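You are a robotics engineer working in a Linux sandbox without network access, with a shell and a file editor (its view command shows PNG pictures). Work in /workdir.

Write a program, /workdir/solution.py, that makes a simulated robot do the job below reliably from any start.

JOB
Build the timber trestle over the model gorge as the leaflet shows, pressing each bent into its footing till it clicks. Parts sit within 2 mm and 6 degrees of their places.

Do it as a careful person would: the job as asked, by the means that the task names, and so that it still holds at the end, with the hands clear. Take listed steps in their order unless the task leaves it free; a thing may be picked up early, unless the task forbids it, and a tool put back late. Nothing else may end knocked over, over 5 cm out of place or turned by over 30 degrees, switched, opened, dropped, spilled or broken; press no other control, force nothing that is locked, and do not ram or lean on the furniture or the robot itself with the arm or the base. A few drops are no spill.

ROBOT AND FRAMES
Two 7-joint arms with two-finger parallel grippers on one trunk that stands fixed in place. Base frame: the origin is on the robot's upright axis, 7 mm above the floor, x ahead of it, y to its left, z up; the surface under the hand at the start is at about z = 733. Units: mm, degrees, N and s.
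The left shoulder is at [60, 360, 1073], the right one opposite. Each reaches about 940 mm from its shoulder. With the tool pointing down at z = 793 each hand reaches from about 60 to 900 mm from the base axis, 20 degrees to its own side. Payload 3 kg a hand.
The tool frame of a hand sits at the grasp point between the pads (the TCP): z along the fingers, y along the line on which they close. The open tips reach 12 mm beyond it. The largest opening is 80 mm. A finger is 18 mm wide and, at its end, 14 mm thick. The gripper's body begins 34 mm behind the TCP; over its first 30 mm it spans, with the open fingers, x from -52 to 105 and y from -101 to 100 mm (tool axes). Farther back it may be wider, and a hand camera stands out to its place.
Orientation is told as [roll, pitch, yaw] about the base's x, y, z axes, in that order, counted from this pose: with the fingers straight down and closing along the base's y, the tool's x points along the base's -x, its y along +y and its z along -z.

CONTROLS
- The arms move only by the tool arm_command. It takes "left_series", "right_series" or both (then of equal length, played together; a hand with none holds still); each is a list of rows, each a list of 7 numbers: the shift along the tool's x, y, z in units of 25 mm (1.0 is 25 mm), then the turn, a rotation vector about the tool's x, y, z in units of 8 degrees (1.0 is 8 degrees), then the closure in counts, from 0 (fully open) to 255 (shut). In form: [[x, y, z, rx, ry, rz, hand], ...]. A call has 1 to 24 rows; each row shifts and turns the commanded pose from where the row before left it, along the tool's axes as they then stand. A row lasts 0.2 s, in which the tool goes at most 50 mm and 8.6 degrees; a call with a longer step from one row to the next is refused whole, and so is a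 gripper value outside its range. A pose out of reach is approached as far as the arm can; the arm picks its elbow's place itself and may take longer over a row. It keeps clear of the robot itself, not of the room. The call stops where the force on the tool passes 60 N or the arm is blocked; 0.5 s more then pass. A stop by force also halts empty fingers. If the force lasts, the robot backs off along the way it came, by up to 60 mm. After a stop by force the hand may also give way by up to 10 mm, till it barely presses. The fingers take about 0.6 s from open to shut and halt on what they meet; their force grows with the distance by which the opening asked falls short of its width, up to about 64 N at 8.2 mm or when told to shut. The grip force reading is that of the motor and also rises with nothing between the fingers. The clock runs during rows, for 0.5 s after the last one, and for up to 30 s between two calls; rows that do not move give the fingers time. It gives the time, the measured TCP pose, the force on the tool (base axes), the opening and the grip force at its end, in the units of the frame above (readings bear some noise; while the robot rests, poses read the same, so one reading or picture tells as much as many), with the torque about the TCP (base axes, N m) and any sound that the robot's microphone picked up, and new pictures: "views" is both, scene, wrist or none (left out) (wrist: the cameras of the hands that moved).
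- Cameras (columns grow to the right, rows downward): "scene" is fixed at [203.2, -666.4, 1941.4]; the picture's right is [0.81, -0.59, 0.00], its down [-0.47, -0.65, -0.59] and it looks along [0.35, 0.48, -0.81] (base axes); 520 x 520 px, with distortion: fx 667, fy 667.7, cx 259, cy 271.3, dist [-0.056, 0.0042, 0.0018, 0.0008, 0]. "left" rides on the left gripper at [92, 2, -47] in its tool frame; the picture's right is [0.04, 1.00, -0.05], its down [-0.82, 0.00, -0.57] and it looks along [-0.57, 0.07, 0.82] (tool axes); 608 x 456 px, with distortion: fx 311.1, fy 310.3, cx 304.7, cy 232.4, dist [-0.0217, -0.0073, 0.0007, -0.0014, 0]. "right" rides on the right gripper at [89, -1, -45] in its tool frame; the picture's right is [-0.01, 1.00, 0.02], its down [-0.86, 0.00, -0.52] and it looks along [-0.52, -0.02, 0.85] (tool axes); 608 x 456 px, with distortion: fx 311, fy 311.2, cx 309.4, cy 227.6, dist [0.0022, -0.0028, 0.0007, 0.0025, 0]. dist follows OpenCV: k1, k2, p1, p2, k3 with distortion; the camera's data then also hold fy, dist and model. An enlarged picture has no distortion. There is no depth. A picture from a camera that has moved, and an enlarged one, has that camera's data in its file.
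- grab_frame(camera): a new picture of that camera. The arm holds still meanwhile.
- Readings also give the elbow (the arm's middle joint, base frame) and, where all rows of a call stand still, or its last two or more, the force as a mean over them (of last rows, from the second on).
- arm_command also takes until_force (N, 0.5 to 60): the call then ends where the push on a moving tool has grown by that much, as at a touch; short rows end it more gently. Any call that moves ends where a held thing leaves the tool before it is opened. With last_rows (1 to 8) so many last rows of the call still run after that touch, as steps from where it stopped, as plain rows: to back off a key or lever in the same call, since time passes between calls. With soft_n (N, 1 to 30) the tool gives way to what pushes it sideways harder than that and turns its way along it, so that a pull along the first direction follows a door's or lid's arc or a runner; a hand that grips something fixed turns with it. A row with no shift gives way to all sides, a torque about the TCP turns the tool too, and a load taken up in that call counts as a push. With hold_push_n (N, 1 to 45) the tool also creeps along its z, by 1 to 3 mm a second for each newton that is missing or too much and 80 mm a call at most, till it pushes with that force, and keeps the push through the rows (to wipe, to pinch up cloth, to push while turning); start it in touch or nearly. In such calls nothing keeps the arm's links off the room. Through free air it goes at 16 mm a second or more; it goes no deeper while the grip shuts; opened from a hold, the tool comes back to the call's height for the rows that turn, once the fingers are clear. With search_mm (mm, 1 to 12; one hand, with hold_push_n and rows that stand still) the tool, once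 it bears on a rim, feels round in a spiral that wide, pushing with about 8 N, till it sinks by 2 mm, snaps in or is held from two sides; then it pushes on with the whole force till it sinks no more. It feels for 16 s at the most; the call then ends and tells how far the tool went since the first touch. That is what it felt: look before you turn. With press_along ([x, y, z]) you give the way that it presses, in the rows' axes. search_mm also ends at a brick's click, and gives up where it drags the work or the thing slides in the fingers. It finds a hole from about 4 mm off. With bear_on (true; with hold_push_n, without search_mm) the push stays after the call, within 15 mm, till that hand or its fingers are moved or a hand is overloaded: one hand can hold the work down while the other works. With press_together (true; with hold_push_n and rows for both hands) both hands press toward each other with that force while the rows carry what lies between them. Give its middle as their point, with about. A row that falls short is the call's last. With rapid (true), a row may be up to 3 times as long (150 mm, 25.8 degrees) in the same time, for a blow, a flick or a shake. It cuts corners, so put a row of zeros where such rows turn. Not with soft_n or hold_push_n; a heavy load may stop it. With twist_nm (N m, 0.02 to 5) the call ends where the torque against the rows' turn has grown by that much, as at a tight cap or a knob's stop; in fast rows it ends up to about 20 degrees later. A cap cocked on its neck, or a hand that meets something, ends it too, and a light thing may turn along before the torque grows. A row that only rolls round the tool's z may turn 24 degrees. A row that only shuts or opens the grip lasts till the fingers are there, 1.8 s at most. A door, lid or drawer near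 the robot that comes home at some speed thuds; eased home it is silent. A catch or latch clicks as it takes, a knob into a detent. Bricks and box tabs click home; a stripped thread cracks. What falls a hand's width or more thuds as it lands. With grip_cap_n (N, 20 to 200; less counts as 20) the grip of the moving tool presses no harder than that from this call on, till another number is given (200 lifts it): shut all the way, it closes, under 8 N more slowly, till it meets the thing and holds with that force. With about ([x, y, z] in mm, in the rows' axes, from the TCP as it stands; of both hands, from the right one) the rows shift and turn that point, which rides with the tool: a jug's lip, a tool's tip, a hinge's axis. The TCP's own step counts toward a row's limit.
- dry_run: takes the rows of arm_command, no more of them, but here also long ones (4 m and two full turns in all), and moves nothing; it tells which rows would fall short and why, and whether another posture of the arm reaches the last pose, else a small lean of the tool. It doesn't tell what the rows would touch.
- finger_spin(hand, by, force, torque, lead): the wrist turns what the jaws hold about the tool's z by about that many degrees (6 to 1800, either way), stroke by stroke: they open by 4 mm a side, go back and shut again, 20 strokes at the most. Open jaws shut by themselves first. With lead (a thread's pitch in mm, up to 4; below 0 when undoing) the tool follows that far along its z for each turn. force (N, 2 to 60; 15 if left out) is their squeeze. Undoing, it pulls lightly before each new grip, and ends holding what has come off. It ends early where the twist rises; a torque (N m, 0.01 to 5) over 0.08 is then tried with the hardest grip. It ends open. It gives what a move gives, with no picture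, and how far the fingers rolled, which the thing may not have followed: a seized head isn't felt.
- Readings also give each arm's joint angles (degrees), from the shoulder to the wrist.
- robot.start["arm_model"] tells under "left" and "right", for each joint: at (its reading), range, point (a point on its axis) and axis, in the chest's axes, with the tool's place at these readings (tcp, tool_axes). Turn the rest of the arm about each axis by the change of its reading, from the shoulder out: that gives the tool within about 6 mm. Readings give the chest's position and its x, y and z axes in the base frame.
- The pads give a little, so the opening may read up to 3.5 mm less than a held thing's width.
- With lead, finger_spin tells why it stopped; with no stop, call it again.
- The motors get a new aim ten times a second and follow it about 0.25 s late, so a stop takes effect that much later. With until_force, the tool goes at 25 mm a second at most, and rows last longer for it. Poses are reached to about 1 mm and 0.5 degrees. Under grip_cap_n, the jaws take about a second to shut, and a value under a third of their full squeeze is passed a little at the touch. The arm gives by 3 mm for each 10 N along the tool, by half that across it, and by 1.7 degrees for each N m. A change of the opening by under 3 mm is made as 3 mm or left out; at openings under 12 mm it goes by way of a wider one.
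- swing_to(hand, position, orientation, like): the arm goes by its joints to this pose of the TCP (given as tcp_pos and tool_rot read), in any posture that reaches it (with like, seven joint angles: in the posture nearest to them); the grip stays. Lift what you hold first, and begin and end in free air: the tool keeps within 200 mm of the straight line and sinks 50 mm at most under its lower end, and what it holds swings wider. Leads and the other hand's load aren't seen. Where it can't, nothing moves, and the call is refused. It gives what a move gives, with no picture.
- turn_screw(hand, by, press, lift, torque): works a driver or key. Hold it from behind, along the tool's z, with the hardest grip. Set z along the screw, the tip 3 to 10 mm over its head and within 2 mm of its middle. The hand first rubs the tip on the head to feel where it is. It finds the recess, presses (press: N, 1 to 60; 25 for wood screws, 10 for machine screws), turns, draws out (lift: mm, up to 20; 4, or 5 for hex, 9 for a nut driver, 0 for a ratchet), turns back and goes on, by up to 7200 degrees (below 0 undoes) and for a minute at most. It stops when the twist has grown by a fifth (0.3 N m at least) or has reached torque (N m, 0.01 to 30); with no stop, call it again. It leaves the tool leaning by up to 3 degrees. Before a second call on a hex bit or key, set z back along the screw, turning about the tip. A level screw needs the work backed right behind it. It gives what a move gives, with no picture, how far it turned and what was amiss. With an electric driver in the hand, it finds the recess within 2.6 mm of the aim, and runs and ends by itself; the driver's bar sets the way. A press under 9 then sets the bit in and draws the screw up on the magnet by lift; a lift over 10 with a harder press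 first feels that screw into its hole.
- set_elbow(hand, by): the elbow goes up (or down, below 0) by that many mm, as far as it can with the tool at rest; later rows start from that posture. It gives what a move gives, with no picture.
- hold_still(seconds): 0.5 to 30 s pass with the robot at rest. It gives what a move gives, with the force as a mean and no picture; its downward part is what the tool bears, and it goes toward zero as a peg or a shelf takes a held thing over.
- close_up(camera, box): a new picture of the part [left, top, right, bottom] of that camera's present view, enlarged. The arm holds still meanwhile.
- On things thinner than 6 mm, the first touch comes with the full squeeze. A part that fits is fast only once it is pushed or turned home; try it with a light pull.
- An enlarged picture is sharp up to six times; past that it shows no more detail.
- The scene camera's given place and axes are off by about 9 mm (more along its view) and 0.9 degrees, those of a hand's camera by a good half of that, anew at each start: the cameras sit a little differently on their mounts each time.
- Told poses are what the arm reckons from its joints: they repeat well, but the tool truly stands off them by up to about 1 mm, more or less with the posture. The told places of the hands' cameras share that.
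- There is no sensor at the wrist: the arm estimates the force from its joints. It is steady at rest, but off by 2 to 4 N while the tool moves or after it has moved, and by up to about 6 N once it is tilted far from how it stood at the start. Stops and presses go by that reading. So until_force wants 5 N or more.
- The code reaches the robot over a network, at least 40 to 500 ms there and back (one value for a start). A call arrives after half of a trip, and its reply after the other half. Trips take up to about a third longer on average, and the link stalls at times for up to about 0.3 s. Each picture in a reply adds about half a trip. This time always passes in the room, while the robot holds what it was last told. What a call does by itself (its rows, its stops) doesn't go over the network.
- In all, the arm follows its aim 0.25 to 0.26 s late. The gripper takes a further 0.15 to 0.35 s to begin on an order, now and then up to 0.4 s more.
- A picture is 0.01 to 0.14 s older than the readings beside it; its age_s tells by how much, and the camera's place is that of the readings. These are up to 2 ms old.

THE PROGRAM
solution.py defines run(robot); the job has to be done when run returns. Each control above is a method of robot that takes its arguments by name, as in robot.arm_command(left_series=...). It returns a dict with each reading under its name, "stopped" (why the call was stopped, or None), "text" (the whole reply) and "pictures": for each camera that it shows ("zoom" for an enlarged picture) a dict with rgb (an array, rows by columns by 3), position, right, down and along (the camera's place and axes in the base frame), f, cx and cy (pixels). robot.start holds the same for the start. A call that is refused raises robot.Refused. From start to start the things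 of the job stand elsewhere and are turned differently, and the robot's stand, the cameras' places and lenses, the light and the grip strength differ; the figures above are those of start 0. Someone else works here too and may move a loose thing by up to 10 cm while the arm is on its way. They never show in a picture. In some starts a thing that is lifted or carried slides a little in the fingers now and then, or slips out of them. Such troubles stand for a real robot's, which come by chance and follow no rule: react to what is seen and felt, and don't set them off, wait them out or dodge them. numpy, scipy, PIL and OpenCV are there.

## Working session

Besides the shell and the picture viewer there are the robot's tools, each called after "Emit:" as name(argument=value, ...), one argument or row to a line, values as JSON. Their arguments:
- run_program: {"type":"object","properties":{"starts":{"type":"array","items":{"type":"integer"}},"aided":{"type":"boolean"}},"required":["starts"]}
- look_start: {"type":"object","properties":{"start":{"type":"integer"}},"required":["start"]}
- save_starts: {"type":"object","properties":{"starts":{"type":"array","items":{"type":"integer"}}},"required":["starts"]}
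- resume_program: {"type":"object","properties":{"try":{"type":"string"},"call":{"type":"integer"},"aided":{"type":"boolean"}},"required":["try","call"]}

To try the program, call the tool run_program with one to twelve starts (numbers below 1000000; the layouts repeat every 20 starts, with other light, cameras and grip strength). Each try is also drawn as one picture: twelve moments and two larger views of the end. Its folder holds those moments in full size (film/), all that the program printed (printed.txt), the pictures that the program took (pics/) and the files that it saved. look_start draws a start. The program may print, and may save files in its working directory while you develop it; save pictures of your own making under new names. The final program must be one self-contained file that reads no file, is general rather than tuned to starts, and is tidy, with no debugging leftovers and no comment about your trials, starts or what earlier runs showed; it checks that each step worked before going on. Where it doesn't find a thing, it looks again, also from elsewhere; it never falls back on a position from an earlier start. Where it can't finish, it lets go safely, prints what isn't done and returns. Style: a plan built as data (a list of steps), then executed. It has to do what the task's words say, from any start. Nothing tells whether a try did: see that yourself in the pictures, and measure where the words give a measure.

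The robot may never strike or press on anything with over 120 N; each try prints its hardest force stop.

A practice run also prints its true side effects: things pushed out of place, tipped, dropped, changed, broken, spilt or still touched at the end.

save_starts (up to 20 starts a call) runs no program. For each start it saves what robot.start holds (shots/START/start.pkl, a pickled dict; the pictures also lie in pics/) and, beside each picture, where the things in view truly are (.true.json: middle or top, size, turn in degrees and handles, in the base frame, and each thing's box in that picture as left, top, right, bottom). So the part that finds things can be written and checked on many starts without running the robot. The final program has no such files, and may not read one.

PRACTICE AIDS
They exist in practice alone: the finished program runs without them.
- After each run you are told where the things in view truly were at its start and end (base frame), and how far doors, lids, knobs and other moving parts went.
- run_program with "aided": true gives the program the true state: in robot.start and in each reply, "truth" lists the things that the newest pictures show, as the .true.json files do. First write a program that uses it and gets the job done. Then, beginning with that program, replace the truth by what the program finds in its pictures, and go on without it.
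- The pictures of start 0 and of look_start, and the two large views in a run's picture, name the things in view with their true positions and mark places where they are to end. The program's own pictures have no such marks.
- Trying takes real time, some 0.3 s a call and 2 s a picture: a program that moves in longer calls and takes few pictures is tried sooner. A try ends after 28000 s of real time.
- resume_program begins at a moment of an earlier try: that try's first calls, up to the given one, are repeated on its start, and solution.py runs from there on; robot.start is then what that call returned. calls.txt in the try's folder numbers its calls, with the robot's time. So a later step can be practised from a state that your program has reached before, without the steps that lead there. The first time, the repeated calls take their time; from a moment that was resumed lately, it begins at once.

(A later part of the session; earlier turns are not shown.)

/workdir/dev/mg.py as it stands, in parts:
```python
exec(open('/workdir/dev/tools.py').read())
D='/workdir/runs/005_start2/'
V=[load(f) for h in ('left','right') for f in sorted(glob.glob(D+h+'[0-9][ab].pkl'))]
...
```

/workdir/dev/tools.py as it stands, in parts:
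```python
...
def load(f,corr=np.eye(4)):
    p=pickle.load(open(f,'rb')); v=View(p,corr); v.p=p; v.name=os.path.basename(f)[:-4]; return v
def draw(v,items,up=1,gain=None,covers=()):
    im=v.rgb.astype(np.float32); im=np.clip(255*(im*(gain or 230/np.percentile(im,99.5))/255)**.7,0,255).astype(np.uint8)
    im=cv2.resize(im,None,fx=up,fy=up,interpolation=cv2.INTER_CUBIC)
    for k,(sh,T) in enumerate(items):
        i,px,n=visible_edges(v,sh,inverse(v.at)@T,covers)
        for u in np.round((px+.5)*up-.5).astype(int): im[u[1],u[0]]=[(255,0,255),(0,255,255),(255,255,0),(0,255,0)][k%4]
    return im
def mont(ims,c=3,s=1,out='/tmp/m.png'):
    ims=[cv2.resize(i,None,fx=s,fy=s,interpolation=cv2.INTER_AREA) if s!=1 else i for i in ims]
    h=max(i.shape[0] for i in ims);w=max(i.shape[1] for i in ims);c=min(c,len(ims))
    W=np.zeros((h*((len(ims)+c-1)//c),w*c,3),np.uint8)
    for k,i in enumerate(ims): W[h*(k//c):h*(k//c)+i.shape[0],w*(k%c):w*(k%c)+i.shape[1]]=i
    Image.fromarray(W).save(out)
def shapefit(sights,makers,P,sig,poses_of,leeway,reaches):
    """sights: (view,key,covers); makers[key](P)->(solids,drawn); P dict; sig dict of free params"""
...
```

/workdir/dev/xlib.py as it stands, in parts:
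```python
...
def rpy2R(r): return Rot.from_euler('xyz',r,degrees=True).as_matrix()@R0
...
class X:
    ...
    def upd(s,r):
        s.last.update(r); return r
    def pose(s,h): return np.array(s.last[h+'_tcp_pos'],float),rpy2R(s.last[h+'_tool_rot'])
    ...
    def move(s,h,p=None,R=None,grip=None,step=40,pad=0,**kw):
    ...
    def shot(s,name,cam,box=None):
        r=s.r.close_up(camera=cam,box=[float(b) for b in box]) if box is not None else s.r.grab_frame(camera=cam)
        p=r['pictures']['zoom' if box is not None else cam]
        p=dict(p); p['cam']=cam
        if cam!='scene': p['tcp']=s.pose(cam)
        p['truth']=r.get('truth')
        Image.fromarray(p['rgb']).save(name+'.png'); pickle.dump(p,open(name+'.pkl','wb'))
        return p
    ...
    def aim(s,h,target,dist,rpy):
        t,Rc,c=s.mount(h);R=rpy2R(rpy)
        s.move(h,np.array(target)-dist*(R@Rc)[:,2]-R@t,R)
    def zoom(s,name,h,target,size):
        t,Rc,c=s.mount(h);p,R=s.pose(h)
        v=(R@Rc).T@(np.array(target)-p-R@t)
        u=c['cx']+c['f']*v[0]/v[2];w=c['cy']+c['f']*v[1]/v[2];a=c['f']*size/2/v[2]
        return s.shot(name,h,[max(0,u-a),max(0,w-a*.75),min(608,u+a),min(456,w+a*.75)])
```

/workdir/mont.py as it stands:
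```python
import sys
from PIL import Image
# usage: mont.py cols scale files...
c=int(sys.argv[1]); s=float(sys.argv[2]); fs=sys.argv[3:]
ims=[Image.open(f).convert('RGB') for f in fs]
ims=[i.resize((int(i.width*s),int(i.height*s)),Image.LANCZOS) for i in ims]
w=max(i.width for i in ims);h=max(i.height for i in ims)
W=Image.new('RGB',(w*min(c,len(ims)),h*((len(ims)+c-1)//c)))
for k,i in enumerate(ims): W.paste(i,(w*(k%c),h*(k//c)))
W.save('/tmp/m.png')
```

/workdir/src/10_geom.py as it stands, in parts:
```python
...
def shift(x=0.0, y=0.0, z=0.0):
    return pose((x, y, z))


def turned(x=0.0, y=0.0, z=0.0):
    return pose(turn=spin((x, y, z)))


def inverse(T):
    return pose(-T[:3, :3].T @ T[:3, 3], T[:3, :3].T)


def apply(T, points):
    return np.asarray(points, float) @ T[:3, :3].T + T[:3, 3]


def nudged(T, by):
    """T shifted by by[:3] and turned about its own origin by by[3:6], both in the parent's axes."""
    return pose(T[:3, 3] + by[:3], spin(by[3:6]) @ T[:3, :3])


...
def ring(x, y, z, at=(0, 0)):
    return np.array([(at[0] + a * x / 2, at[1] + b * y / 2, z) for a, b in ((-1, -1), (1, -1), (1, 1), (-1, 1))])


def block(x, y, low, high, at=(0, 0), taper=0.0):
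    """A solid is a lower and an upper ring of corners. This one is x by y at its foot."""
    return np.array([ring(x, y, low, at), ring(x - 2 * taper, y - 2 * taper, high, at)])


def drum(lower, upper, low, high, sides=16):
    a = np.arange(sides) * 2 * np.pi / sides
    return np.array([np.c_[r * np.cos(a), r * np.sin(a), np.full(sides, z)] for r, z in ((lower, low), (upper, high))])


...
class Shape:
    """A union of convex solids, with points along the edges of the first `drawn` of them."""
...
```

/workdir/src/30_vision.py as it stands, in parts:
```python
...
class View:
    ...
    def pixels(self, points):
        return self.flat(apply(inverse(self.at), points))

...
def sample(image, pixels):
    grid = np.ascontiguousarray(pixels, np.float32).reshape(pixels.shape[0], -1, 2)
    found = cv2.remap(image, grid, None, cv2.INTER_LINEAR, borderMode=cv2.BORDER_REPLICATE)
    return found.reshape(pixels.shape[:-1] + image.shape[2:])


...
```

Emit:
run_program(
  starts=[2],
  aided=true,
)

```text
start 2: the program ran to its end; ended at 102 s after 76 calls; force stops 0; side effects: none; picture: runs/006_start2/film.png
truly, at the start (base frame, mm): stone abutment middle [708.0, -310.0, 765.0], turned -70.0 degrees; fire barrel platform middle [538.0, 122.0, 766.0], turned -153.0 degrees; stone abutment middle [808.0, -241.0, 751.0], turned -136.0 degrees; fire barrel platform middle [497.0, 2.0, 752.0], turned -9.0 degrees; stringer span middle [542.0, -246.0, 762.0], turned -92.0 degrees; stringer span middle [600.0, -249.0, 762.0], turned -92.0 degrees; stringer span middle [657.0, -251.0, 762.0], turned -92.0 degrees; bridge track middle [581.0, -6.0, 769.0], turned -93.0 degrees; short trestle bent middle [595.0, 275.0, 777.0], turned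 -92.0 degrees; medium trestle bent middle [706.0, 221.0, 786.0], turned 88.0 degrees; tall trestle bent middle [599.0, 166.0, 793.0], turned 104.0 degrees; medium trestle bent middle [690.0, 256.0, 786.0], turned 78.0 degrees; short trestle bent middle [599.0, 246.0, 777.0], turned 87.0 degrees; model gorge middle [663.0, -10.0, 791.0], turned -92.0 degrees; trestle board middle [642.0, -9.0, 753.0], turned -92.0 degrees
truly, at the end (base frame, mm): stone abutment middle [708.0, -310.0, 765.0], turned -70.0 degrees; fire barrel platform middle [538.0, 122.0, 766.0], turned -153.0 degrees; stone abutment middle [808.0, -241.0, 751.0], turned -136.0 degrees; fire barrel platform middle [497.0, 2.0, 752.0], turned -9.0 degrees; stringer span middle [542.0, -246.0, 762.0], turned -92.0 degrees; stringer span middle [600.0, -249.0, 762.0], turned -92.0 degrees; stringer span middle [657.0, -251.0, 762.0], turned -92.0 degrees; bridge track middle [581.0, -6.0, 769.0], turned -93.0 degrees; short trestle bent middle [595.0, 275.0, 777.0], turned -92.0 degrees; medium trestle bent middle [706.0, 221.0, 786.0], turned 88.0 degrees; tall trestle bent middle [599.0, 166.0, 793.0], turned 104.0 degrees; medium trestle bent middle [690.0, 256.0, 786.0], turned 78.0 degrees; short trestle bent middle [599.0, 246.0, 777.0], turned 87.0 degrees; trestle board middle [642.0, -9.0, 753.0], turned -92.0 degrees; model gorge middle [663.0, -10.0, 791.0], turned -92.0 degrees
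```

```bash
cd /workdir && cat > dev/t1.py <<'EOF'
exec(open('/workdir/dev/tools.py').read())
D='/workdir/runs/006_start2/'
for a,b in (('Wleft0','tall0'),('Wleft1','short1'),('Wleft2','medium2'),('Wright0','stringer0'),('Wright1','track1'),('Wright4','platform0'),('Wright2','Gright2')):
    A,B=load(D+a+'.pkl'),load(D+b+'.pkl');k=A.f/B.f
    g=lambda v:cv2.cvtColor(v.rgb,cv2.COLOR_RGB2GRAY).astype(np.float32)
    M=np.float32([[k,0,A.centre[0]-k*B.centre[0]],[0,k,A.centre[1]-k*B.centre[1]]])
    up=cv2.warpAffine(g(A),M,tuple(map(int,B.size)),flags=cv2.INTER_CUBIC|cv2.WARP_INVERSE_MAP,borderMode=cv2.BORDER_REPLICATE)
    c,W=cv2.findTransformECC(cv2.GaussianBlur(g(B),(0,0),.6/k),up,np.eye(2,3,dtype=np.float32),cv2.MOTION_AFFINE)
    print(a,b,B.size,round(1/k,2),round(c,3),'offset in wide px',(W@[304,227,1]-[304,227])*k,np.diag(W)*100-100)
mont([draw(load(D+n+'.pkl'),[]) for n in 'tall1 tall2 medium1 short1 stringer3 track3 abutment1 platform1 Wleft3'.split()],3,.9)
EOF
python3 dev/t1.py
```

```text
Wleft0 tall0 [608 454] 3.33 0.991 offset in wide px [ 0.12 -0.06] [ 0.05 -0.22]
Wleft1 short1 [608 454] 5.02 0.992 offset in wide px [0.06 0.01] [-0.57 -0.3 ]
Wleft2 medium2 [608 454] 4.14 0.991 offset in wide px [ 0.19 -0.09] [-0.13 -0.11]
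Wright0 stringer0 [608 454] 3.32 0.991 offset in wide px [ 0.05 -0.01] [ 0.   -0.01]
Wright1 track1 [608 454] 5.01 0.987 offset in wide px [ 0.16 -0.02] [-0.04 -0.07]
Wright4 platform0 [608 454] 5.25 0.979 offset in wide px [ 0.14 -0.07] [-0.92 -0.12]
Wright2 Gright2 [608 454] 1.75 0.995 offset in wide px [0.09 0.  ] [0.01 0.  ]
```

View /tmp/m.png

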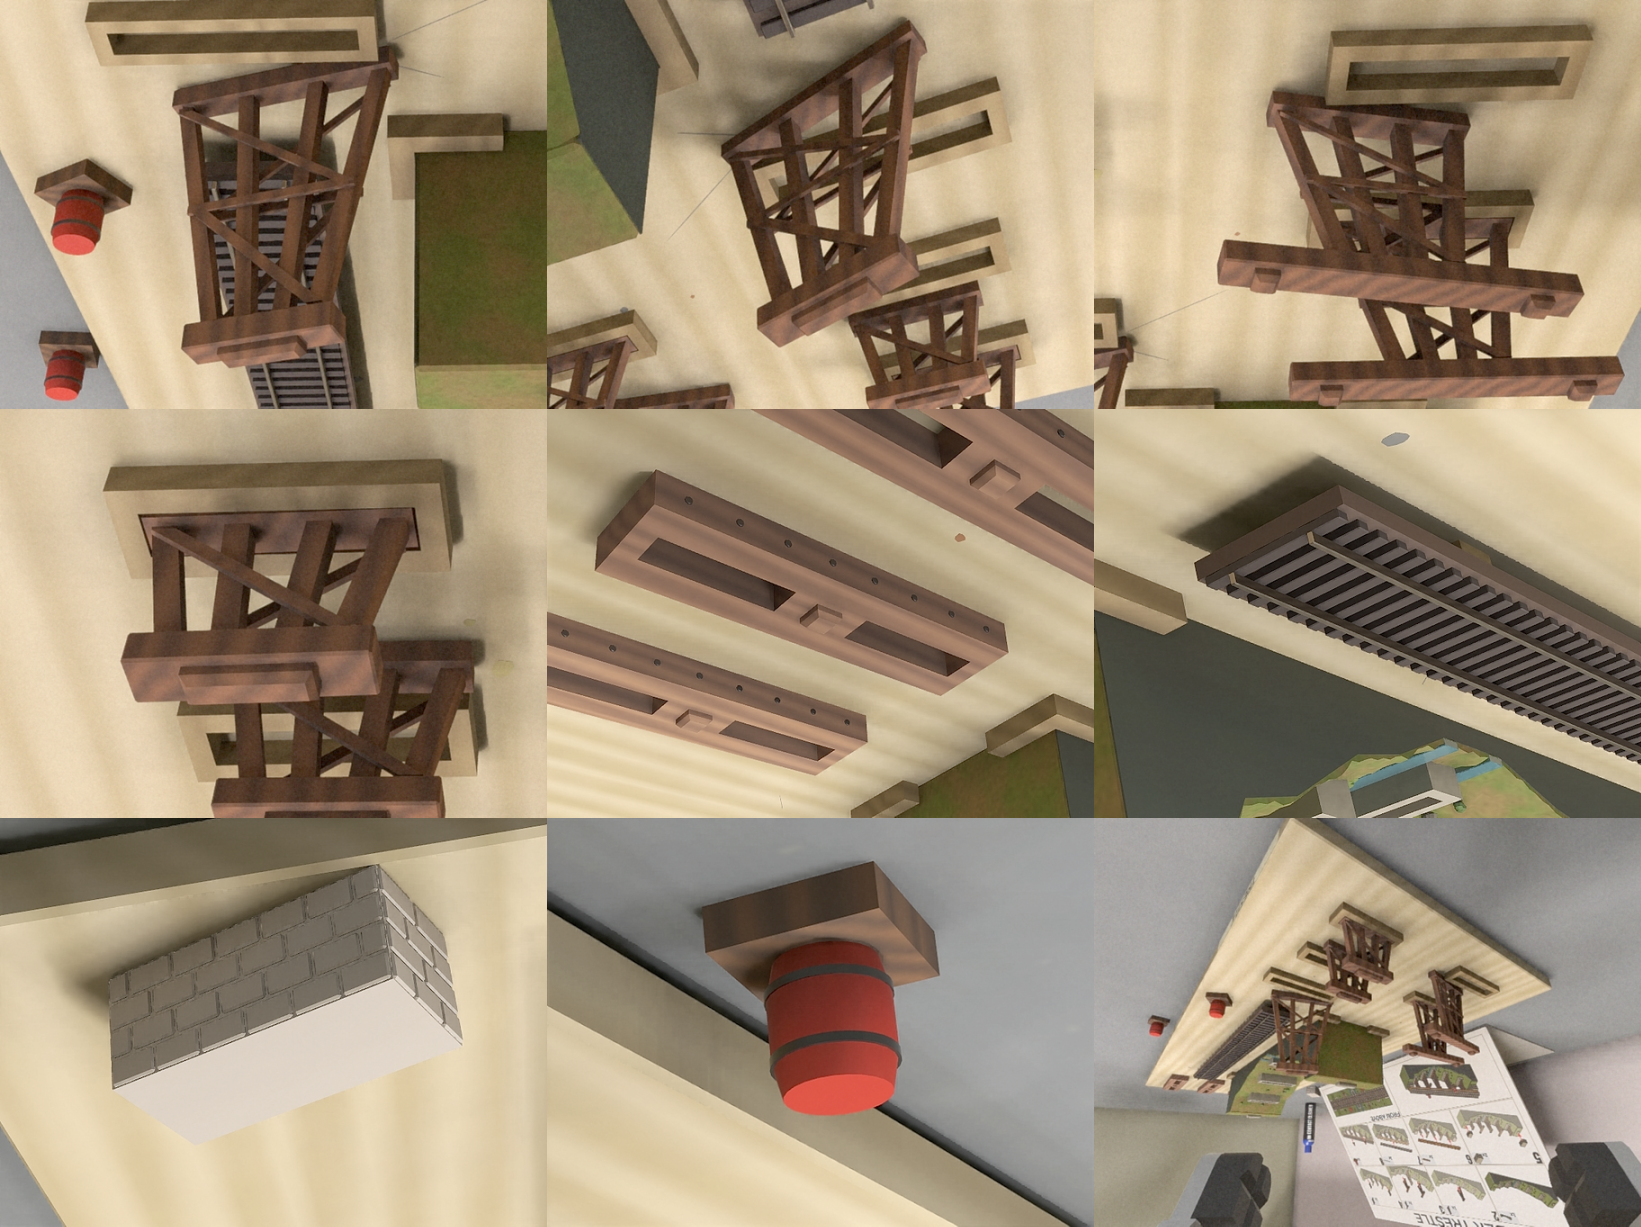

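```bash
cd /workdir && cat > dev/mp.py <<'EOF'
exec(open('/workdir/dev/tools.py').read())
D='/workdir/runs/006_start2/'
C={'left':nudged(np.eye(4),np.array([-0.48,-0.45,10.4,-0.34,-0.07,-0.07])),'right':nudged(np.eye(4),np.array([-1.88,1.8,7.8,0.11,0.06,0.52]))}
s=296/288;Sc=np.diag([s,s,s,1])
def bent(P,kind):
    H=P['H'];S=[block(P['L'],P['w'],0,P['h']),block(P['cl'],P['cw'],H-P['ch'],H)]
    if kind=='medium': S+=[block(P['pl'],P['pw'],H,H+P['ph'],(k*P['px'],0),P['pt']) for k in (-1,1)]
    else: S+=[block(P['pl'],P['pw'],H,H+P['ph'],(0,0),P['pt'])]
    for k in (-1,-1/3,1/3,1):
        S.append(np.array([ring(P['a'],P['b'],P['h'],(k*P['lo'],0)),ring(P['a'],P['b'],H-P['ch'],(k*P['hi'],0))]))
    return S,None
def go(name,maker,P,T,sig=.6,reaches=(4,3,2,2,1,1,.5,.5),fixed=()):
    V=[load(f) for f in sorted(glob.glob(D+name+'[0-9].pkl'))]
    def cams(x): return [nudged(v.told,np.r_[x[4+3*i:7+3*i],0,0,0])@C[v.p['cam']] for i,v in enumerate(V)]
    TT=lambda x:nudged(T,np.r_[x[:3],0,0,x[3]])@Sc
    print(name)
    x,P=shapefit([(v,'g',[]) for v in V],{'g':maker},P,{k:sig for k in P if k not in fixed},lambda x:[inverse(c)@TT(x) for c in cams(x)],[1,1,.15,1]+[.15]*3*len(V),reaches)
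    print(x)
    for v,c in zip(V,cams(x)): v.at=c
    return [draw(v,[(Shape(*maker(P),step=.5),TT(x))]) for v in V],V,TT(x)
if __name__=='__main__':
    B=dict(w=6.5,h=4.8,cl=32.5,cw=7.6,ch=5.7,pl=17,pw=4.5,ph=2.5,pt=.6,a=3.8,b=3.8,hi=12.5);z=756.2;r=(2,2,1.5,1,1,.5,.5)
    I=[];R=[]
    for n,P,T in (('tall',dict(H=69.3,L=53.5,lo=24),shift(599,166,z)@turned(z=14)),('medium',dict(H=55.9,L=46,lo=20,cl=72.6,px=27,pl=5,pw=5),shift(690,256,z)@turned(z=-12)),('short',dict(H=36.8,L=38.2,lo=16),shift(595,275,z)@turned(z=-2.5))):
        if n=='medium' and os.path.exists(D+'medium2.pkl'): os.rename(D+'medium2.pkl',D+'mediumx.pkl')
        im,V,T=go(n,lambda P:bent(P,n),{**B,**P},T,reaches=r);I.append(im[1])
        X,Z=np.meshgrid(np.arange(-30,30,.125),np.arange(72,0,-.125))
        for yy in (2.8,):
            q=sample(draw(V[1],[]),V[1].pixels(apply(T,np.stack([X,X*0+yy,Z],-1))));q[(72*8-1)%80::80,::2]=(0,0,255);q[::2,::80]=(0,0,255);R.append(q)
    I.append(go('stringer',lambda P:([block(P['b'],P['L'],0,P['h'],(k*(P['w']-P['b'])/2,0)) for k in (-1,1)]+[block(P['w']-2*P['b'],P['e'],0,P['h'],(0,k*(P['L']-P['e'])/2)) for k in (-1,1)]+[block(P['w']-2*P['b'],P['m'],0,P['h']),block(P['p'],P['p'],P['h'],P['h']+P['ph'],taper=P['pt'])],None),dict(b=8.6,L=94.8,h=8.6,w=24.9,e=5.5,m=19,p=6.8,ph=2.5,pt=.8),shift(600,-249,z)@turned(z=-2.5),reaches=r)[0][3])
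    I.append(go('track',lambda P:([block(P['w'],P['L'],0,P['h'])]+[block(P['rw'],P['rl'],P['r0'],P['r1'],(k*P['g'],0)) for k in (-1,1)]+[block(P['tl'],P['tw'],P['h'],P['r0'],(0,-P['t0']+k*P['tp'])) for k in range(14)],None),dict(w=32,L=286.8,h=4.5,rw=1,rl=286.7,r0=6.2,r1=8,g=8.3,tl=29,tw=2.8,t0=140.5,tp=6),shift(581,-6.4,764.3)@turned(z=-2.52),reaches=r,fixed=('L',))[0][3])
    I.append(go('abutment',lambda P:([block(P['L'],P['w'],0,P['h'])],None),dict(L=40.2,w=19.1,h=17.2),shift(708,-310,z)@turned(z=20),reaches=r)[0][1])
    I.append(go('platform',lambda P:([block(P['w'],P['w'],0,P['h']),drum(P['r0'],P['r1'],P['h'],P['z1']),drum(P['r1'],P['r1'],P['z1'],P['z2']),drum(P['r1'],P['r2'],P['z2'],P['H'])],None),dict(w=17.2,h=4.5,r0=4.5,r1=5.3,r2=4.5,z1=8,z2=14.5,H=18),shift(497,2,742.6)@turned(z=-9),reaches=r)[0][1])
    mont([i[:,60:540] for i in I]+R,5,.75)
EOF
python3 dev/mp.py
```

```text
tall
med|e| [0.62 0.52 0.69 0.53]
w=6.64(~0.06) h=4.98(~0.07) cl=32.61(~0.08) cw=7.81(~0.06) ch=5.03(~0.05) pl=16.84(~0.37) pw=4.59(~0.39) ph=3.27 pt=0.73(~0.20) a=3.60 b=3.62 hi=11.45 H=67.79(~0.07) L=53.61(~0.09) lo=23.94
[ 0.72 -0.83  0.57 -0.04  0.02 -0.06  0.06 -0.32  0.45 -0.36  0.75 -0.22  0.07 -0.46 -0.16 -0.34]
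medium
med|e| [0.35 0.48 0.38]
w=6.74(~0.06) h=5.93(~0.10) cl=72.80(~0.12) cw=7.72 ch=4.88 pl=4.98(~0.20) pw=4.97(~0.18) ph=2.07(~0.06) pt=-0.08(~0.11) a=3.56 b=3.67 hi=11.39(~0.05) H=55.27(~0.09) L=45.88(~0.13) lo=20.12 px=27.80(~0.06)
[ 0.76 -0.89  0.07 -0.31  0.24  0.    0.27 -0.07  0.29 -0.23 -0.19 -0.28 -0.12]
short
med|e| [0.57 0.61 0.61 0.59]
w=7.18(~0.06) h=5.60(~0.08) cl=32.56(~0.06) cw=7.74 ch=5.02 pl=16.78(~0.21) pw=5.17(~0.23) ph=2.29 pt=-0.29(~0.12) a=3.62 b=3.68 hi=11.44 H=35.93(~0.08) L=38.92(~0.10) lo=16.32
[ 0.48 -1.32  0.07  0.78  0.02 -0.1   0.02 -0.36  0.35 -0.14  0.66  0.01  0.17 -0.33 -0.24 -0.13]
stringer
med|e| [0.08 0.15 0.09 0.1 ]
b=8.21 L=94.48(~0.07) h=8.54 w=24.96 e=5.16(~0.05) m=19.22(~0.08) p=6.87(~0.41) ph=2.73(~0.08) pt=1.02(~0.22)
[-0.01 -0.02  0.09 -0.    0.04  0.27  0.02 -0.27 -0.31 -0.16  0.22  0.03 -0.13  0.01  0.    0.17]
track
med|e| [0.32 0.16 0.35 0.17]
w=31.55 h=3.84 rw=1.11 rl=286.93(~0.29) r0=5.93 r1=7.89 g=8.41 tl=29.66 tw=3.46 t0=142.18(~0.06) tp=6.22
[-0.04 -0.4   0.2   0.    0.01 -0.27  0.06 -0.64 -0.24 -0.42  0.33  0.52  0.03  0.3   0.    0.13]
abutment
med|e| [0.55 0.65 0.96]
L=40.91(~0.06) w=19.76(~0.05) h=16.83(~0.05)
[-0.08  0.14  0.16 -0.39  0.07  0.34  0.03 -0.05 -0.19 -0.22 -0.02 -0.16  0.03]
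platform
med|e| [0.13 0.2  0.15]
w=17.27 h=4.75 r0=5.17(~0.15) r1=6.03 r2=5.26 z1=7.95(~0.41) z2=14.28(~0.41) H=18.13
[ 0.13 -0.53 -0.26  0.19  0.07  0.    0.02 -0.19  0.1   0.11  0.11 -0.09  0.14]
```

View /tmp/m.png

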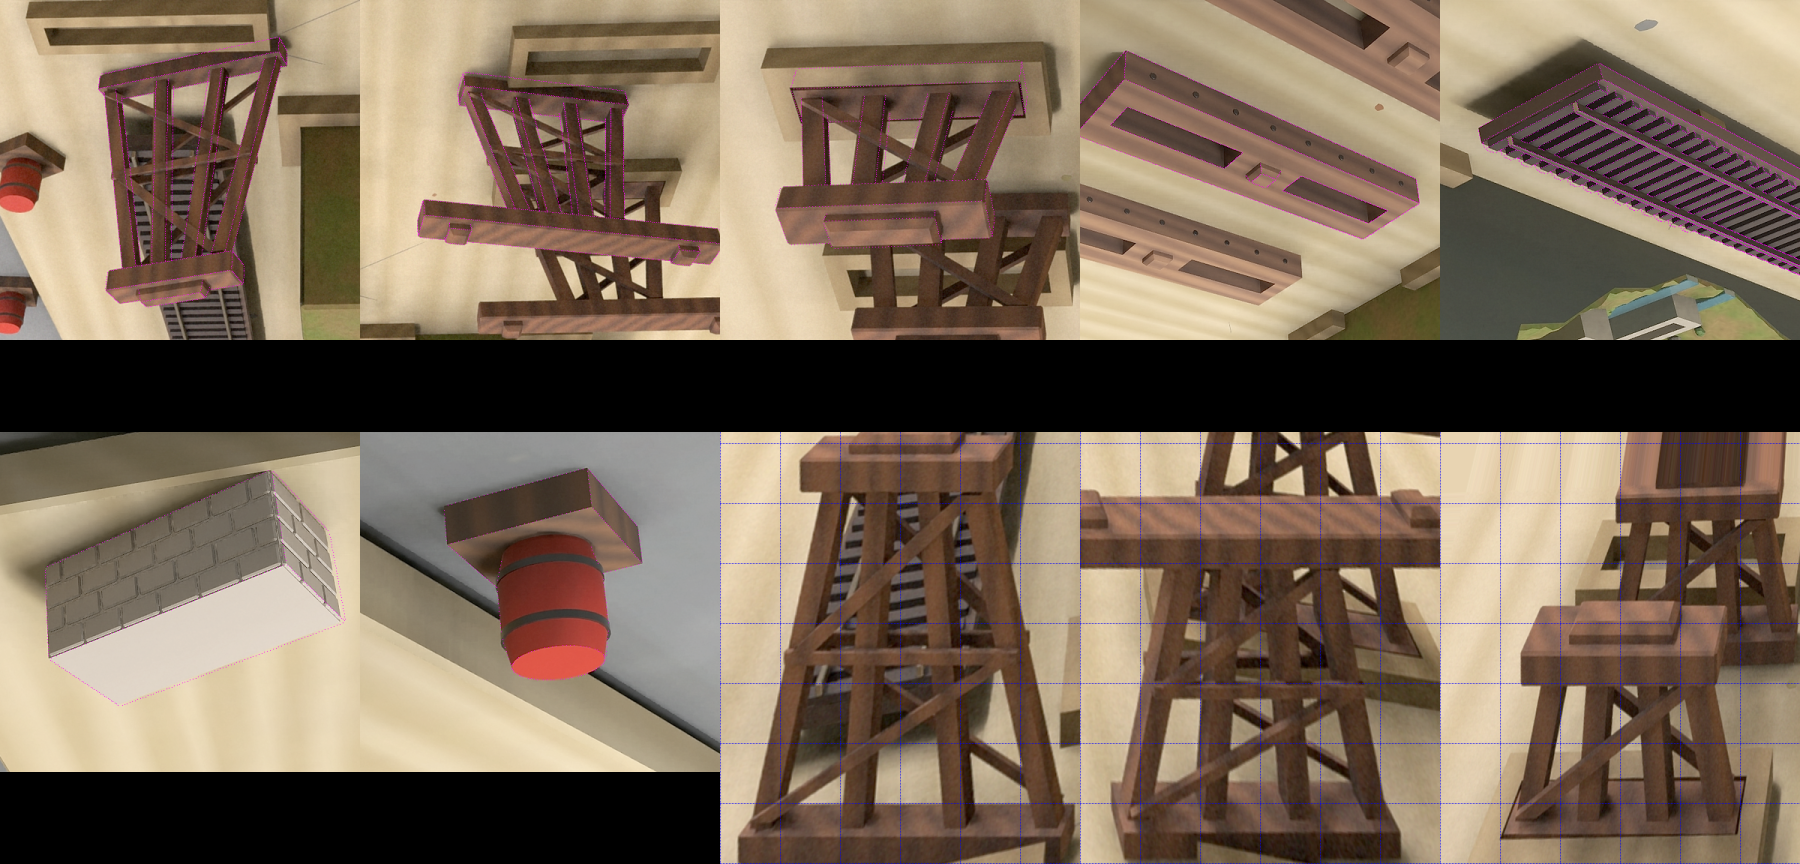

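```bash
cd /workdir
cat > dev/t2.py <<'EOF'
exec(open('/workdir/dev/tools.py').read())
D='/workdir/runs/005_start2/'
C=nudged(np.eye(4),np.array([-0.48,-0.45,10.4,-0.34,-0.07,-0.07]))
R0=pose(turn=np.diag([-1.,1,-1]));I=[]
for n,T,ax,off,rng,st in (('h1',shift(521.7,-100.6,950.1)@turned(z=-.3)@R0,0,0,(-80,130,-150,20),.4),('h3',shift(520.8,-99.7,950.3)@turned(z=-90)@R0,1,0,(-120,120,-150,20),.4),('h4',shift(520.8,-99.7,950.3)@turned(z=-90)@R0,1,9,(-45,45,-45,20),.15)):
    v=load(D+n+'.pkl',C);a=np.arange(rng[0],rng[1],st);b=np.arange(rng[2],rng[3],st);A,Z=np.meshgrid(a,b)
    P=np.stack([A,A*0+off,Z] if ax==0 else [A*0+off,A,Z],-1)
    q=sample(draw(v,[]),v.pixels(apply(T,P))).copy();g=20 if st>.2 else 10
    for u in range(-200,200,g):
        i=int(round((u-rng[0])/st));j=int(round((u-rng[2])/st))
        if 0<=i<len(a): q[::3,i]=(0,0,255);cv2.putText(q,str(u),(i,10),0,.35,(255,0,0))
        if 0<=j<len(b): q[j,::3]=(0,0,255);cv2.putText(q,str(u),(0,j),0,.35,(255,0,0))
    I.append(q)
mont(I)
EOF
python3 dev/t2.py
cat > dev/e4.py <<'EOF'
def run(robot):
    x=X(robot); h='left'; s=0.9826
    def show(r): print('  ',r['stopped'],r[h+'_tcp_pos'],r[h+'_tool_rot'],'F',r[h+'_force'],r[h+'_width'],r[h+'_finger_force'],[l for l in r['text'].split('\n') if not l.startswith(('left_','right_','chest','time_s','left j'))]);return x.upd(r)
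    x.move('right',[450,-450,1050])
    top=756.2+72*s
    x.move(h,[599.7,165.2,top+40],[0,0,14],grip=180); x.move(h,[599.7,165.2,top+20],[0,0,14])
    show(x.move(h,[599.7,165.2,top+0],[0,0,14],step=5))
    show(x.move(h,grip=255,pad=3))
    show(x.move(h,[599.7,165.2,top+85],step=15))
    x.shot('in0',h,[0,0,608,456])
    G=np.array([663.4,-10.2,772.4+72*s])
    x.move(h,[G[0],G[1],top+85],[0,0,-2.5])
    x.move(h,G+[0,0,15],[0,0,-2.5],step=15);show(x.move(h,G+[0,0,10],[0,0,-2.5]))
    for i in range(7): show(robot.arm_command(left_series=[[0,0,1/25,0,0,0,255]]))
    x.shot('in1',h,[0,0,608,456]); x.zoom('in2',h,G-[0,0,30],110); x.zoom('in3',h,G-[10,0,70],70)
    x.aim('right',G-[0,0,45],330,[0,-20,75]); x.zoom('side','right',G-[0,0,40],130)
    show(robot.arm_command(left_series=[[0,0,1/25,0,0,0,255]]*9,until_force=6))
    x.zoom('side1','right',G-[0,0,55],80)
    show(robot.arm_command(left_series=[[0,0,0,0,0,0,255]]*5,hold_push_n=25,search_mm=2))
    x.zoom('side2','right',G-[0,0,55],80)
    show(robot.arm_command(left_series=[[0,0,0,0,0,0,255]]*8,hold_push_n=42))
    x.zoom('side3','right',G-[0,0,55],80)
    show(robot.arm_command(left_series=[[0,0,0,0,0,0,180]]*3))
    show(robot.arm_command(left_series=[[0,0,-.5,0,0,0,180]]*3))
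    x.zoom('side4','right',G-[0,0,40],130)
EOF
cat dev/xlib.py dev/e4.py > solution.py
```

```text
(no output)
```

View /tmp/m.png

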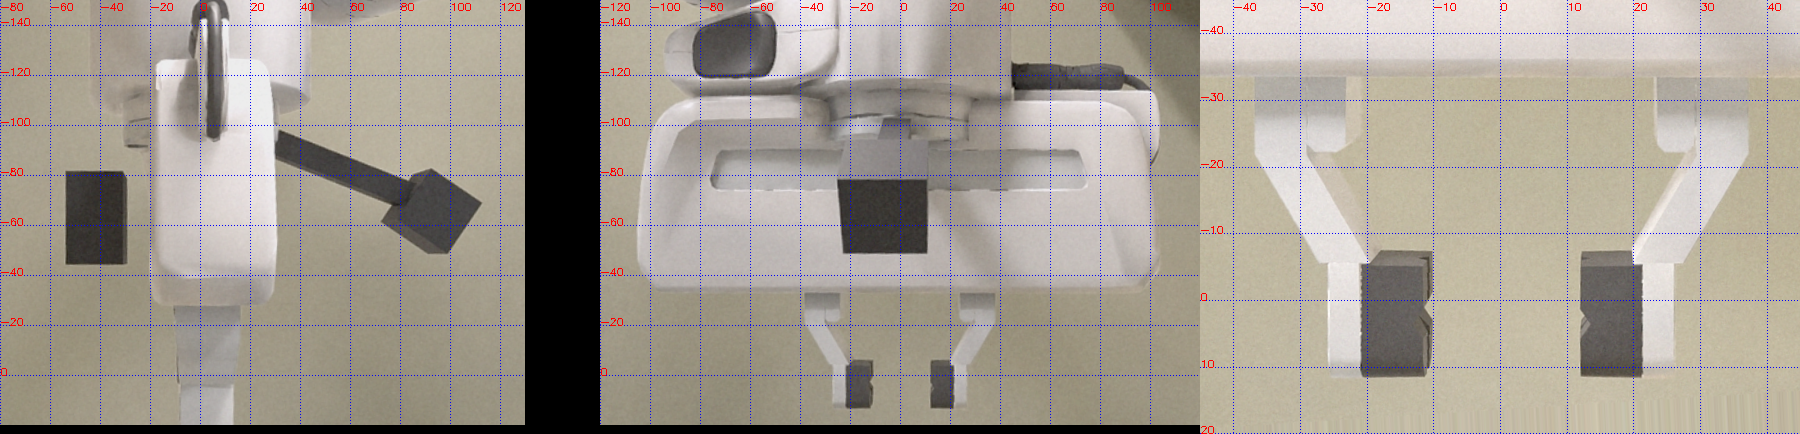

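Emit:
run_program(
  starts=[2],
  aided=true,
)

```text
start 2: the program ran to its end; ended at 58 s after 31 calls; force stops 0; side effects: the hand isn't clear of tr bent2; picture: runs/007_start2/film.png
truly, at the start (base frame, mm): stone abutment middle [708.0, -310.0, 765.0], turned -70.0 degrees; fire barrel platform middle [538.0, 122.0, 766.0], turned -153.0 degrees; stone abutment middle [808.0, -241.0, 751.0], turned -136.0 degrees; fire barrel platform middle [497.0, 2.0, 752.0], turned -9.0 degrees; stringer span middle [542.0, -246.0, 762.0], turned -92.0 degrees; stringer span middle [600.0, -249.0, 762.0], turned -92.0 degrees; stringer span middle [657.0, -251.0, 762.0], turned -92.0 degrees; bridge track middle [581.0, -6.0, 769.0], turned -93.0 degrees; short trestle bent middle [595.0, 275.0, 777.0], turned -92.0 degrees; medium trestle bent middle [706.0, 221.0, 786.0], turned 88.0 degrees; tall trestle bent middle [599.0, 166.0, 793.0], turned 104.0 degrees; medium trestle bent middle [690.0, 256.0, 786.0], turned 78.0 degrees; short trestle bent middle [599.0, 246.0, 777.0], turned 87.0 degrees; model gorge middle [663.0, -10.0, 791.0], turned -92.0 degrees; trestle board middle [642.0, -9.0, 753.0], turned -92.0 degrees
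truly, at the end (base frame, mm): stone abutment middle [708.0, -310.0, 765.0], turned -70.0 degrees; fire barrel platform middle [538.0, 122.0, 766.0], turned -153.0 degrees; stone abutment middle [808.0, -241.0, 751.0], turned -136.0 degrees; fire barrel platform middle [497.0, 2.0, 752.0], turned -9.0 degrees; stringer span middle [542.0, -246.0, 762.0], turned -92.0 degrees; stringer span middle [600.0, -249.0, 762.0], turned -92.0 degrees; stringer span middle [657.0, -251.0, 762.0], turned -92.0 degrees; bridge track middle [581.0, -6.0, 769.0], turned -93.0 degrees; short trestle bent middle [595.0, 275.0, 777.0], turned -92.0 degrees; medium trestle bent middle [706.0, 221.0, 786.0], turned 88.0 degrees; tall trestle bent middle [664.0, -10.0, 805.0], turned 88.0 degrees; medium trestle bent middle [690.0, 256.0, 786.0], turned 78.0 degrees; short trestle bent middle [599.0, 246.0, 777.0], turned 87.0 degrees; model gorge middle [664.0, -10.0, 791.0], turned -93.0 degrees; trestle board middle [642.0, -9.0, 753.0], turned -92.0 degrees; trestle leaflet middle [913.0, -12.0, 875.0], turned -92.0 degrees
   None [600.0, 165.6, 826.5] [0.3, 0.0, 14.2] F [-1.6, -0.3, 3.7] 23.8 0.0 []
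   None [600.0, 165.6, 826.7] [0.3, -0.1, 14.2] F [-1.5, -0.2, 3.7] 6.8 46.2 []
   None [599.5, 165.6, 911.8] [0.3, 0.0, 14.2] F [-0.6, 0.1, 0.6] 6.8 45.6 []
   None [663.3, -10.9, 852.2] [0.2, 0.2, -2.9] F [-1.1, 1.0, 1.7] 6.8 45.7 []
   None [663.4, -11.0, 851.4] [0.2, 0.2, -2.9] F [-0.5, -0.7, 0.8] 6.8 46.4 []
   None [663.6, -10.8, 850.2] [0.2, 0.2, -2.9] F [-0.3, -0.4, 0.5] 6.8 46.3 []
   None [663.4, -10.7, 849.3] [0.2, 0.2, -2.9] F [-1.7, 0.0, 1.1] 6.8 46.0 []
   None [663.2, -10.6, 848.2] [0.2, 0.2, -2.9] F [-1.8, 0.0, 1.4] 6.8 46.1 []
   None [663.3, -10.7, 847.1] [0.2, 0.2, -2.9] F [-1.2, -0.6, 2.1] 6.8 45.5 []
   None [663.2, -10.7, 846.3] [0.2, 0.2, -2.9] F [-0.4, 0.5, 1.5] 6.8 45.6 []
   None [663.4, -10.7, 845.3] [0.2, 0.2, -2.9] F [-0.1, 0.2, 1.8] 6.8 45.4 []
   stopped in row 7 (left hand): the force on the tool changed by as much as was asked; the commanded pose now lies on the row's line, as far along as the tool got [663.6, -10.8, 839.9] [0.2, 0.1, -2.9] F [1.3, 1.0, 2.1] 6.8 46.1 ["stopped in row 7 (left hand): the force on the tool changed by as much as was asked; the commanded pose now lies on the row's line, as far along as the tool got"]
   None [662.8, -9.9, 839.1] [-0.1, -0.3, -3.6] F [3.2, -2.4, 9.1] 6.8 46.0 ['the left tool went since the first touch: [-1.2, 1.1, -0.6]']
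   None [664.0, -11.1, 837.6] [-0.3, -0.8, -2.5] F [-7.4, 5.3, 41.1] 6.8 45.4 ['heard: snap']
   None [664.5, -11.5, 837.6] [-0.3, -0.9, -2.6] F [-1.1, 1.2, 1.3] 23.9 0.0 []
   None [661.0, -7.9, 851.0] [0.3, 0.4, -2.5] F [0.4, -0.7, 1.3] 23.9 0.1 []
```

```bash
cd /workdir/runs/007_start2; cat calls.txt | cut -c1-90 | tail -12;  python3 ../../mont.py 4 0.75 in1.png in2.png in3.png side.png side[1-4].png
```

```text
20 25.4 s close_up
21 28.6 s arm_command
22 28.9 s close_up
23 31.5 s arm_command
24 31.8 s close_up
25 49.5 s arm_command
26 49.8 s close_up
27 52.5 s arm_command
28 52.8 s close_up
29 55.7 s arm_command
30 57.2 s arm_command
31 57.5 s close_up
```

View /tmp/m.png

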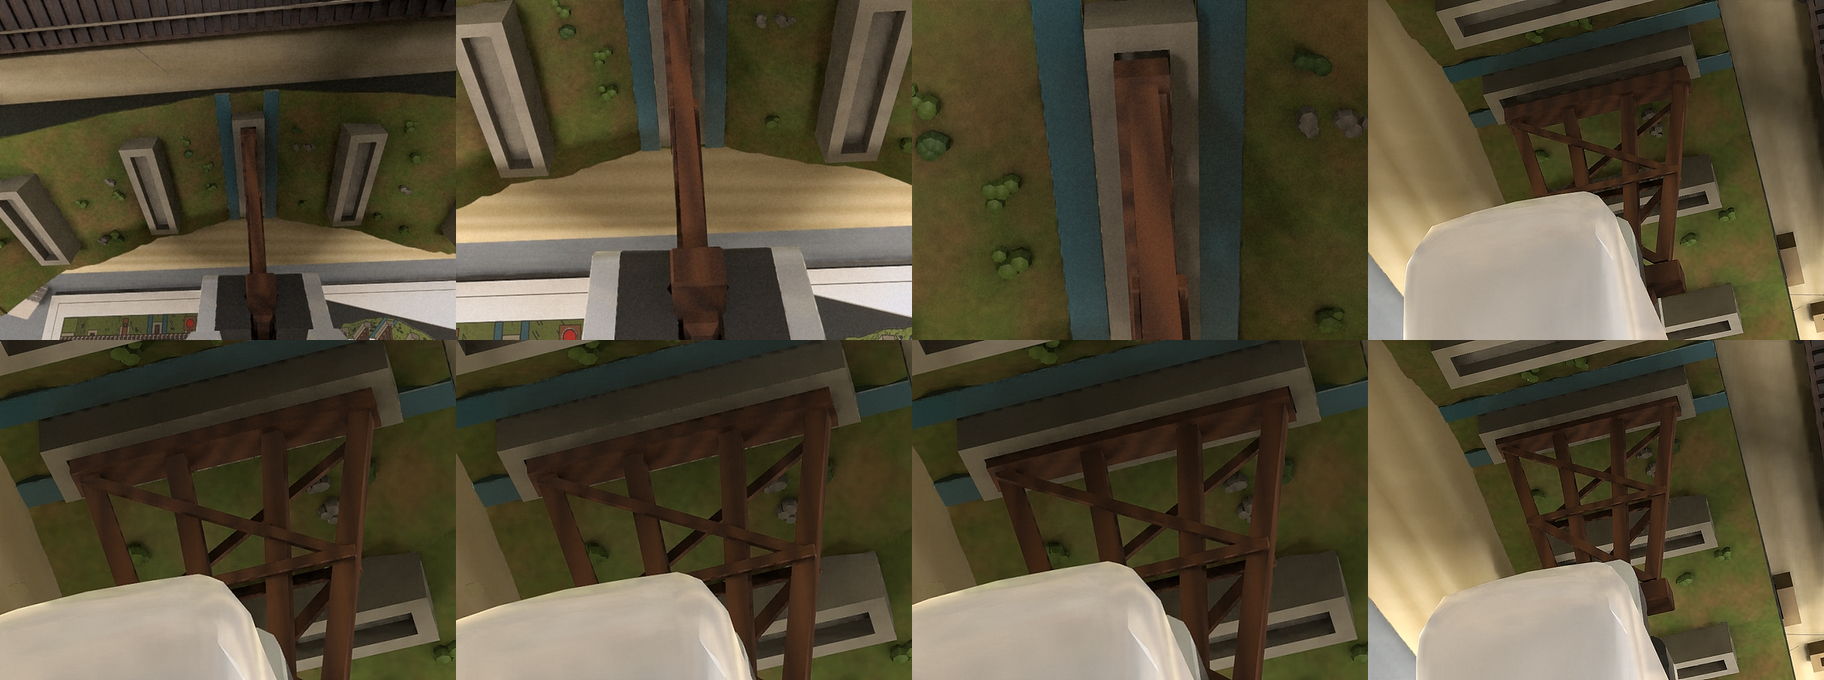

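```bash
cd /workdir
cat > dev/e5.py <<'EOF'
def run(robot):
    x=X(robot); h='left'; s=0.9826
    cmd={}
    def go(p,rpy,g=255,step=40,**kw):
        p0,Ra=cmd.get(0) or x.pose(h);p=np.array(p,float);R=rpy2R(rpy)
        rv=Rot.from_matrix(Ra.T@R).as_rotvec(degrees=True)
        n=int(max(1,np.ceil(np.linalg.norm(p-p0)/step),np.ceil(np.linalg.norm(rv)/8)))
        rows=[];Rc=Ra;dR=Rot.from_rotvec(rv/n,degrees=True).as_matrix()
        for i in range(n):
            rows.append([*map(float,Rc.T@(p-p0)/n/25),*map(float,rv/n/8),g]);Rc=Rc@dR
        r=x.upd(robot.arm_command(left_series=rows,**kw));q=x.pose(h)[0]
        if r['stopped']: d=(p-p0)/np.linalg.norm(p-p0);p=p0+d*((q-p0)@d)
        cmd[0]=(p,R);return r
    top=756.2+72*s
    go([599.7,165.2,top+40],[0,0,14],180);go([599.7,165.2,top+1],[0,0,14],180,10)
    go([599.7,165.2,top+1],[0,0,14]);go([599.7,165.2,top+85],[0,0,14],step=15)
    G=np.array([663.4,-10.2,773.4+72*s])
    go([G[0],G[1],top+85],[0,0,-2.5]);go(G+[0,0,10],[0,0,-2.5])
    for dx,dy,da in ((0,0,0),(0,1,0),(0,-1,0),(0,1.8,0),(0,-1.8,0),(1,0,0),(-1,0,0),(1.8,0,0),(-1.8,0,0),(0,0,2),(0,0,-2),(0,0,0)):
        r=go(G+[dx,dy,2],[0,0,-2.5+da]);a=np.round(x.pose(h)[0]-G,1),r[h+'_tool_rot']
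        r=go(G+[dx,dy,-6],[0,0,-2.5+da],step=1,until_force=6)
        print((dx,dy,da),a,'->',np.round(x.pose(h)[0]-G,1),r[h+'_tool_rot'],r[h+'_force'],'heard' in r['text'])
        go(G+[dx,dy,3],[0,0,-2.5+da])
    for z in np.arange(-2,-16,-1.):
        r=go(G+[0,0,z],[0,0,-2.5]);print(z,np.round(x.pose(h)[0]-G,1),r[h+'_tool_rot'],r[h+'_force'],r.get('heard'),r['stopped'])
        if r[h+'_force'][2]>45: break
EOF
cat dev/xlib.py dev/e5.py > solution.py
```

```text
(no output)
```

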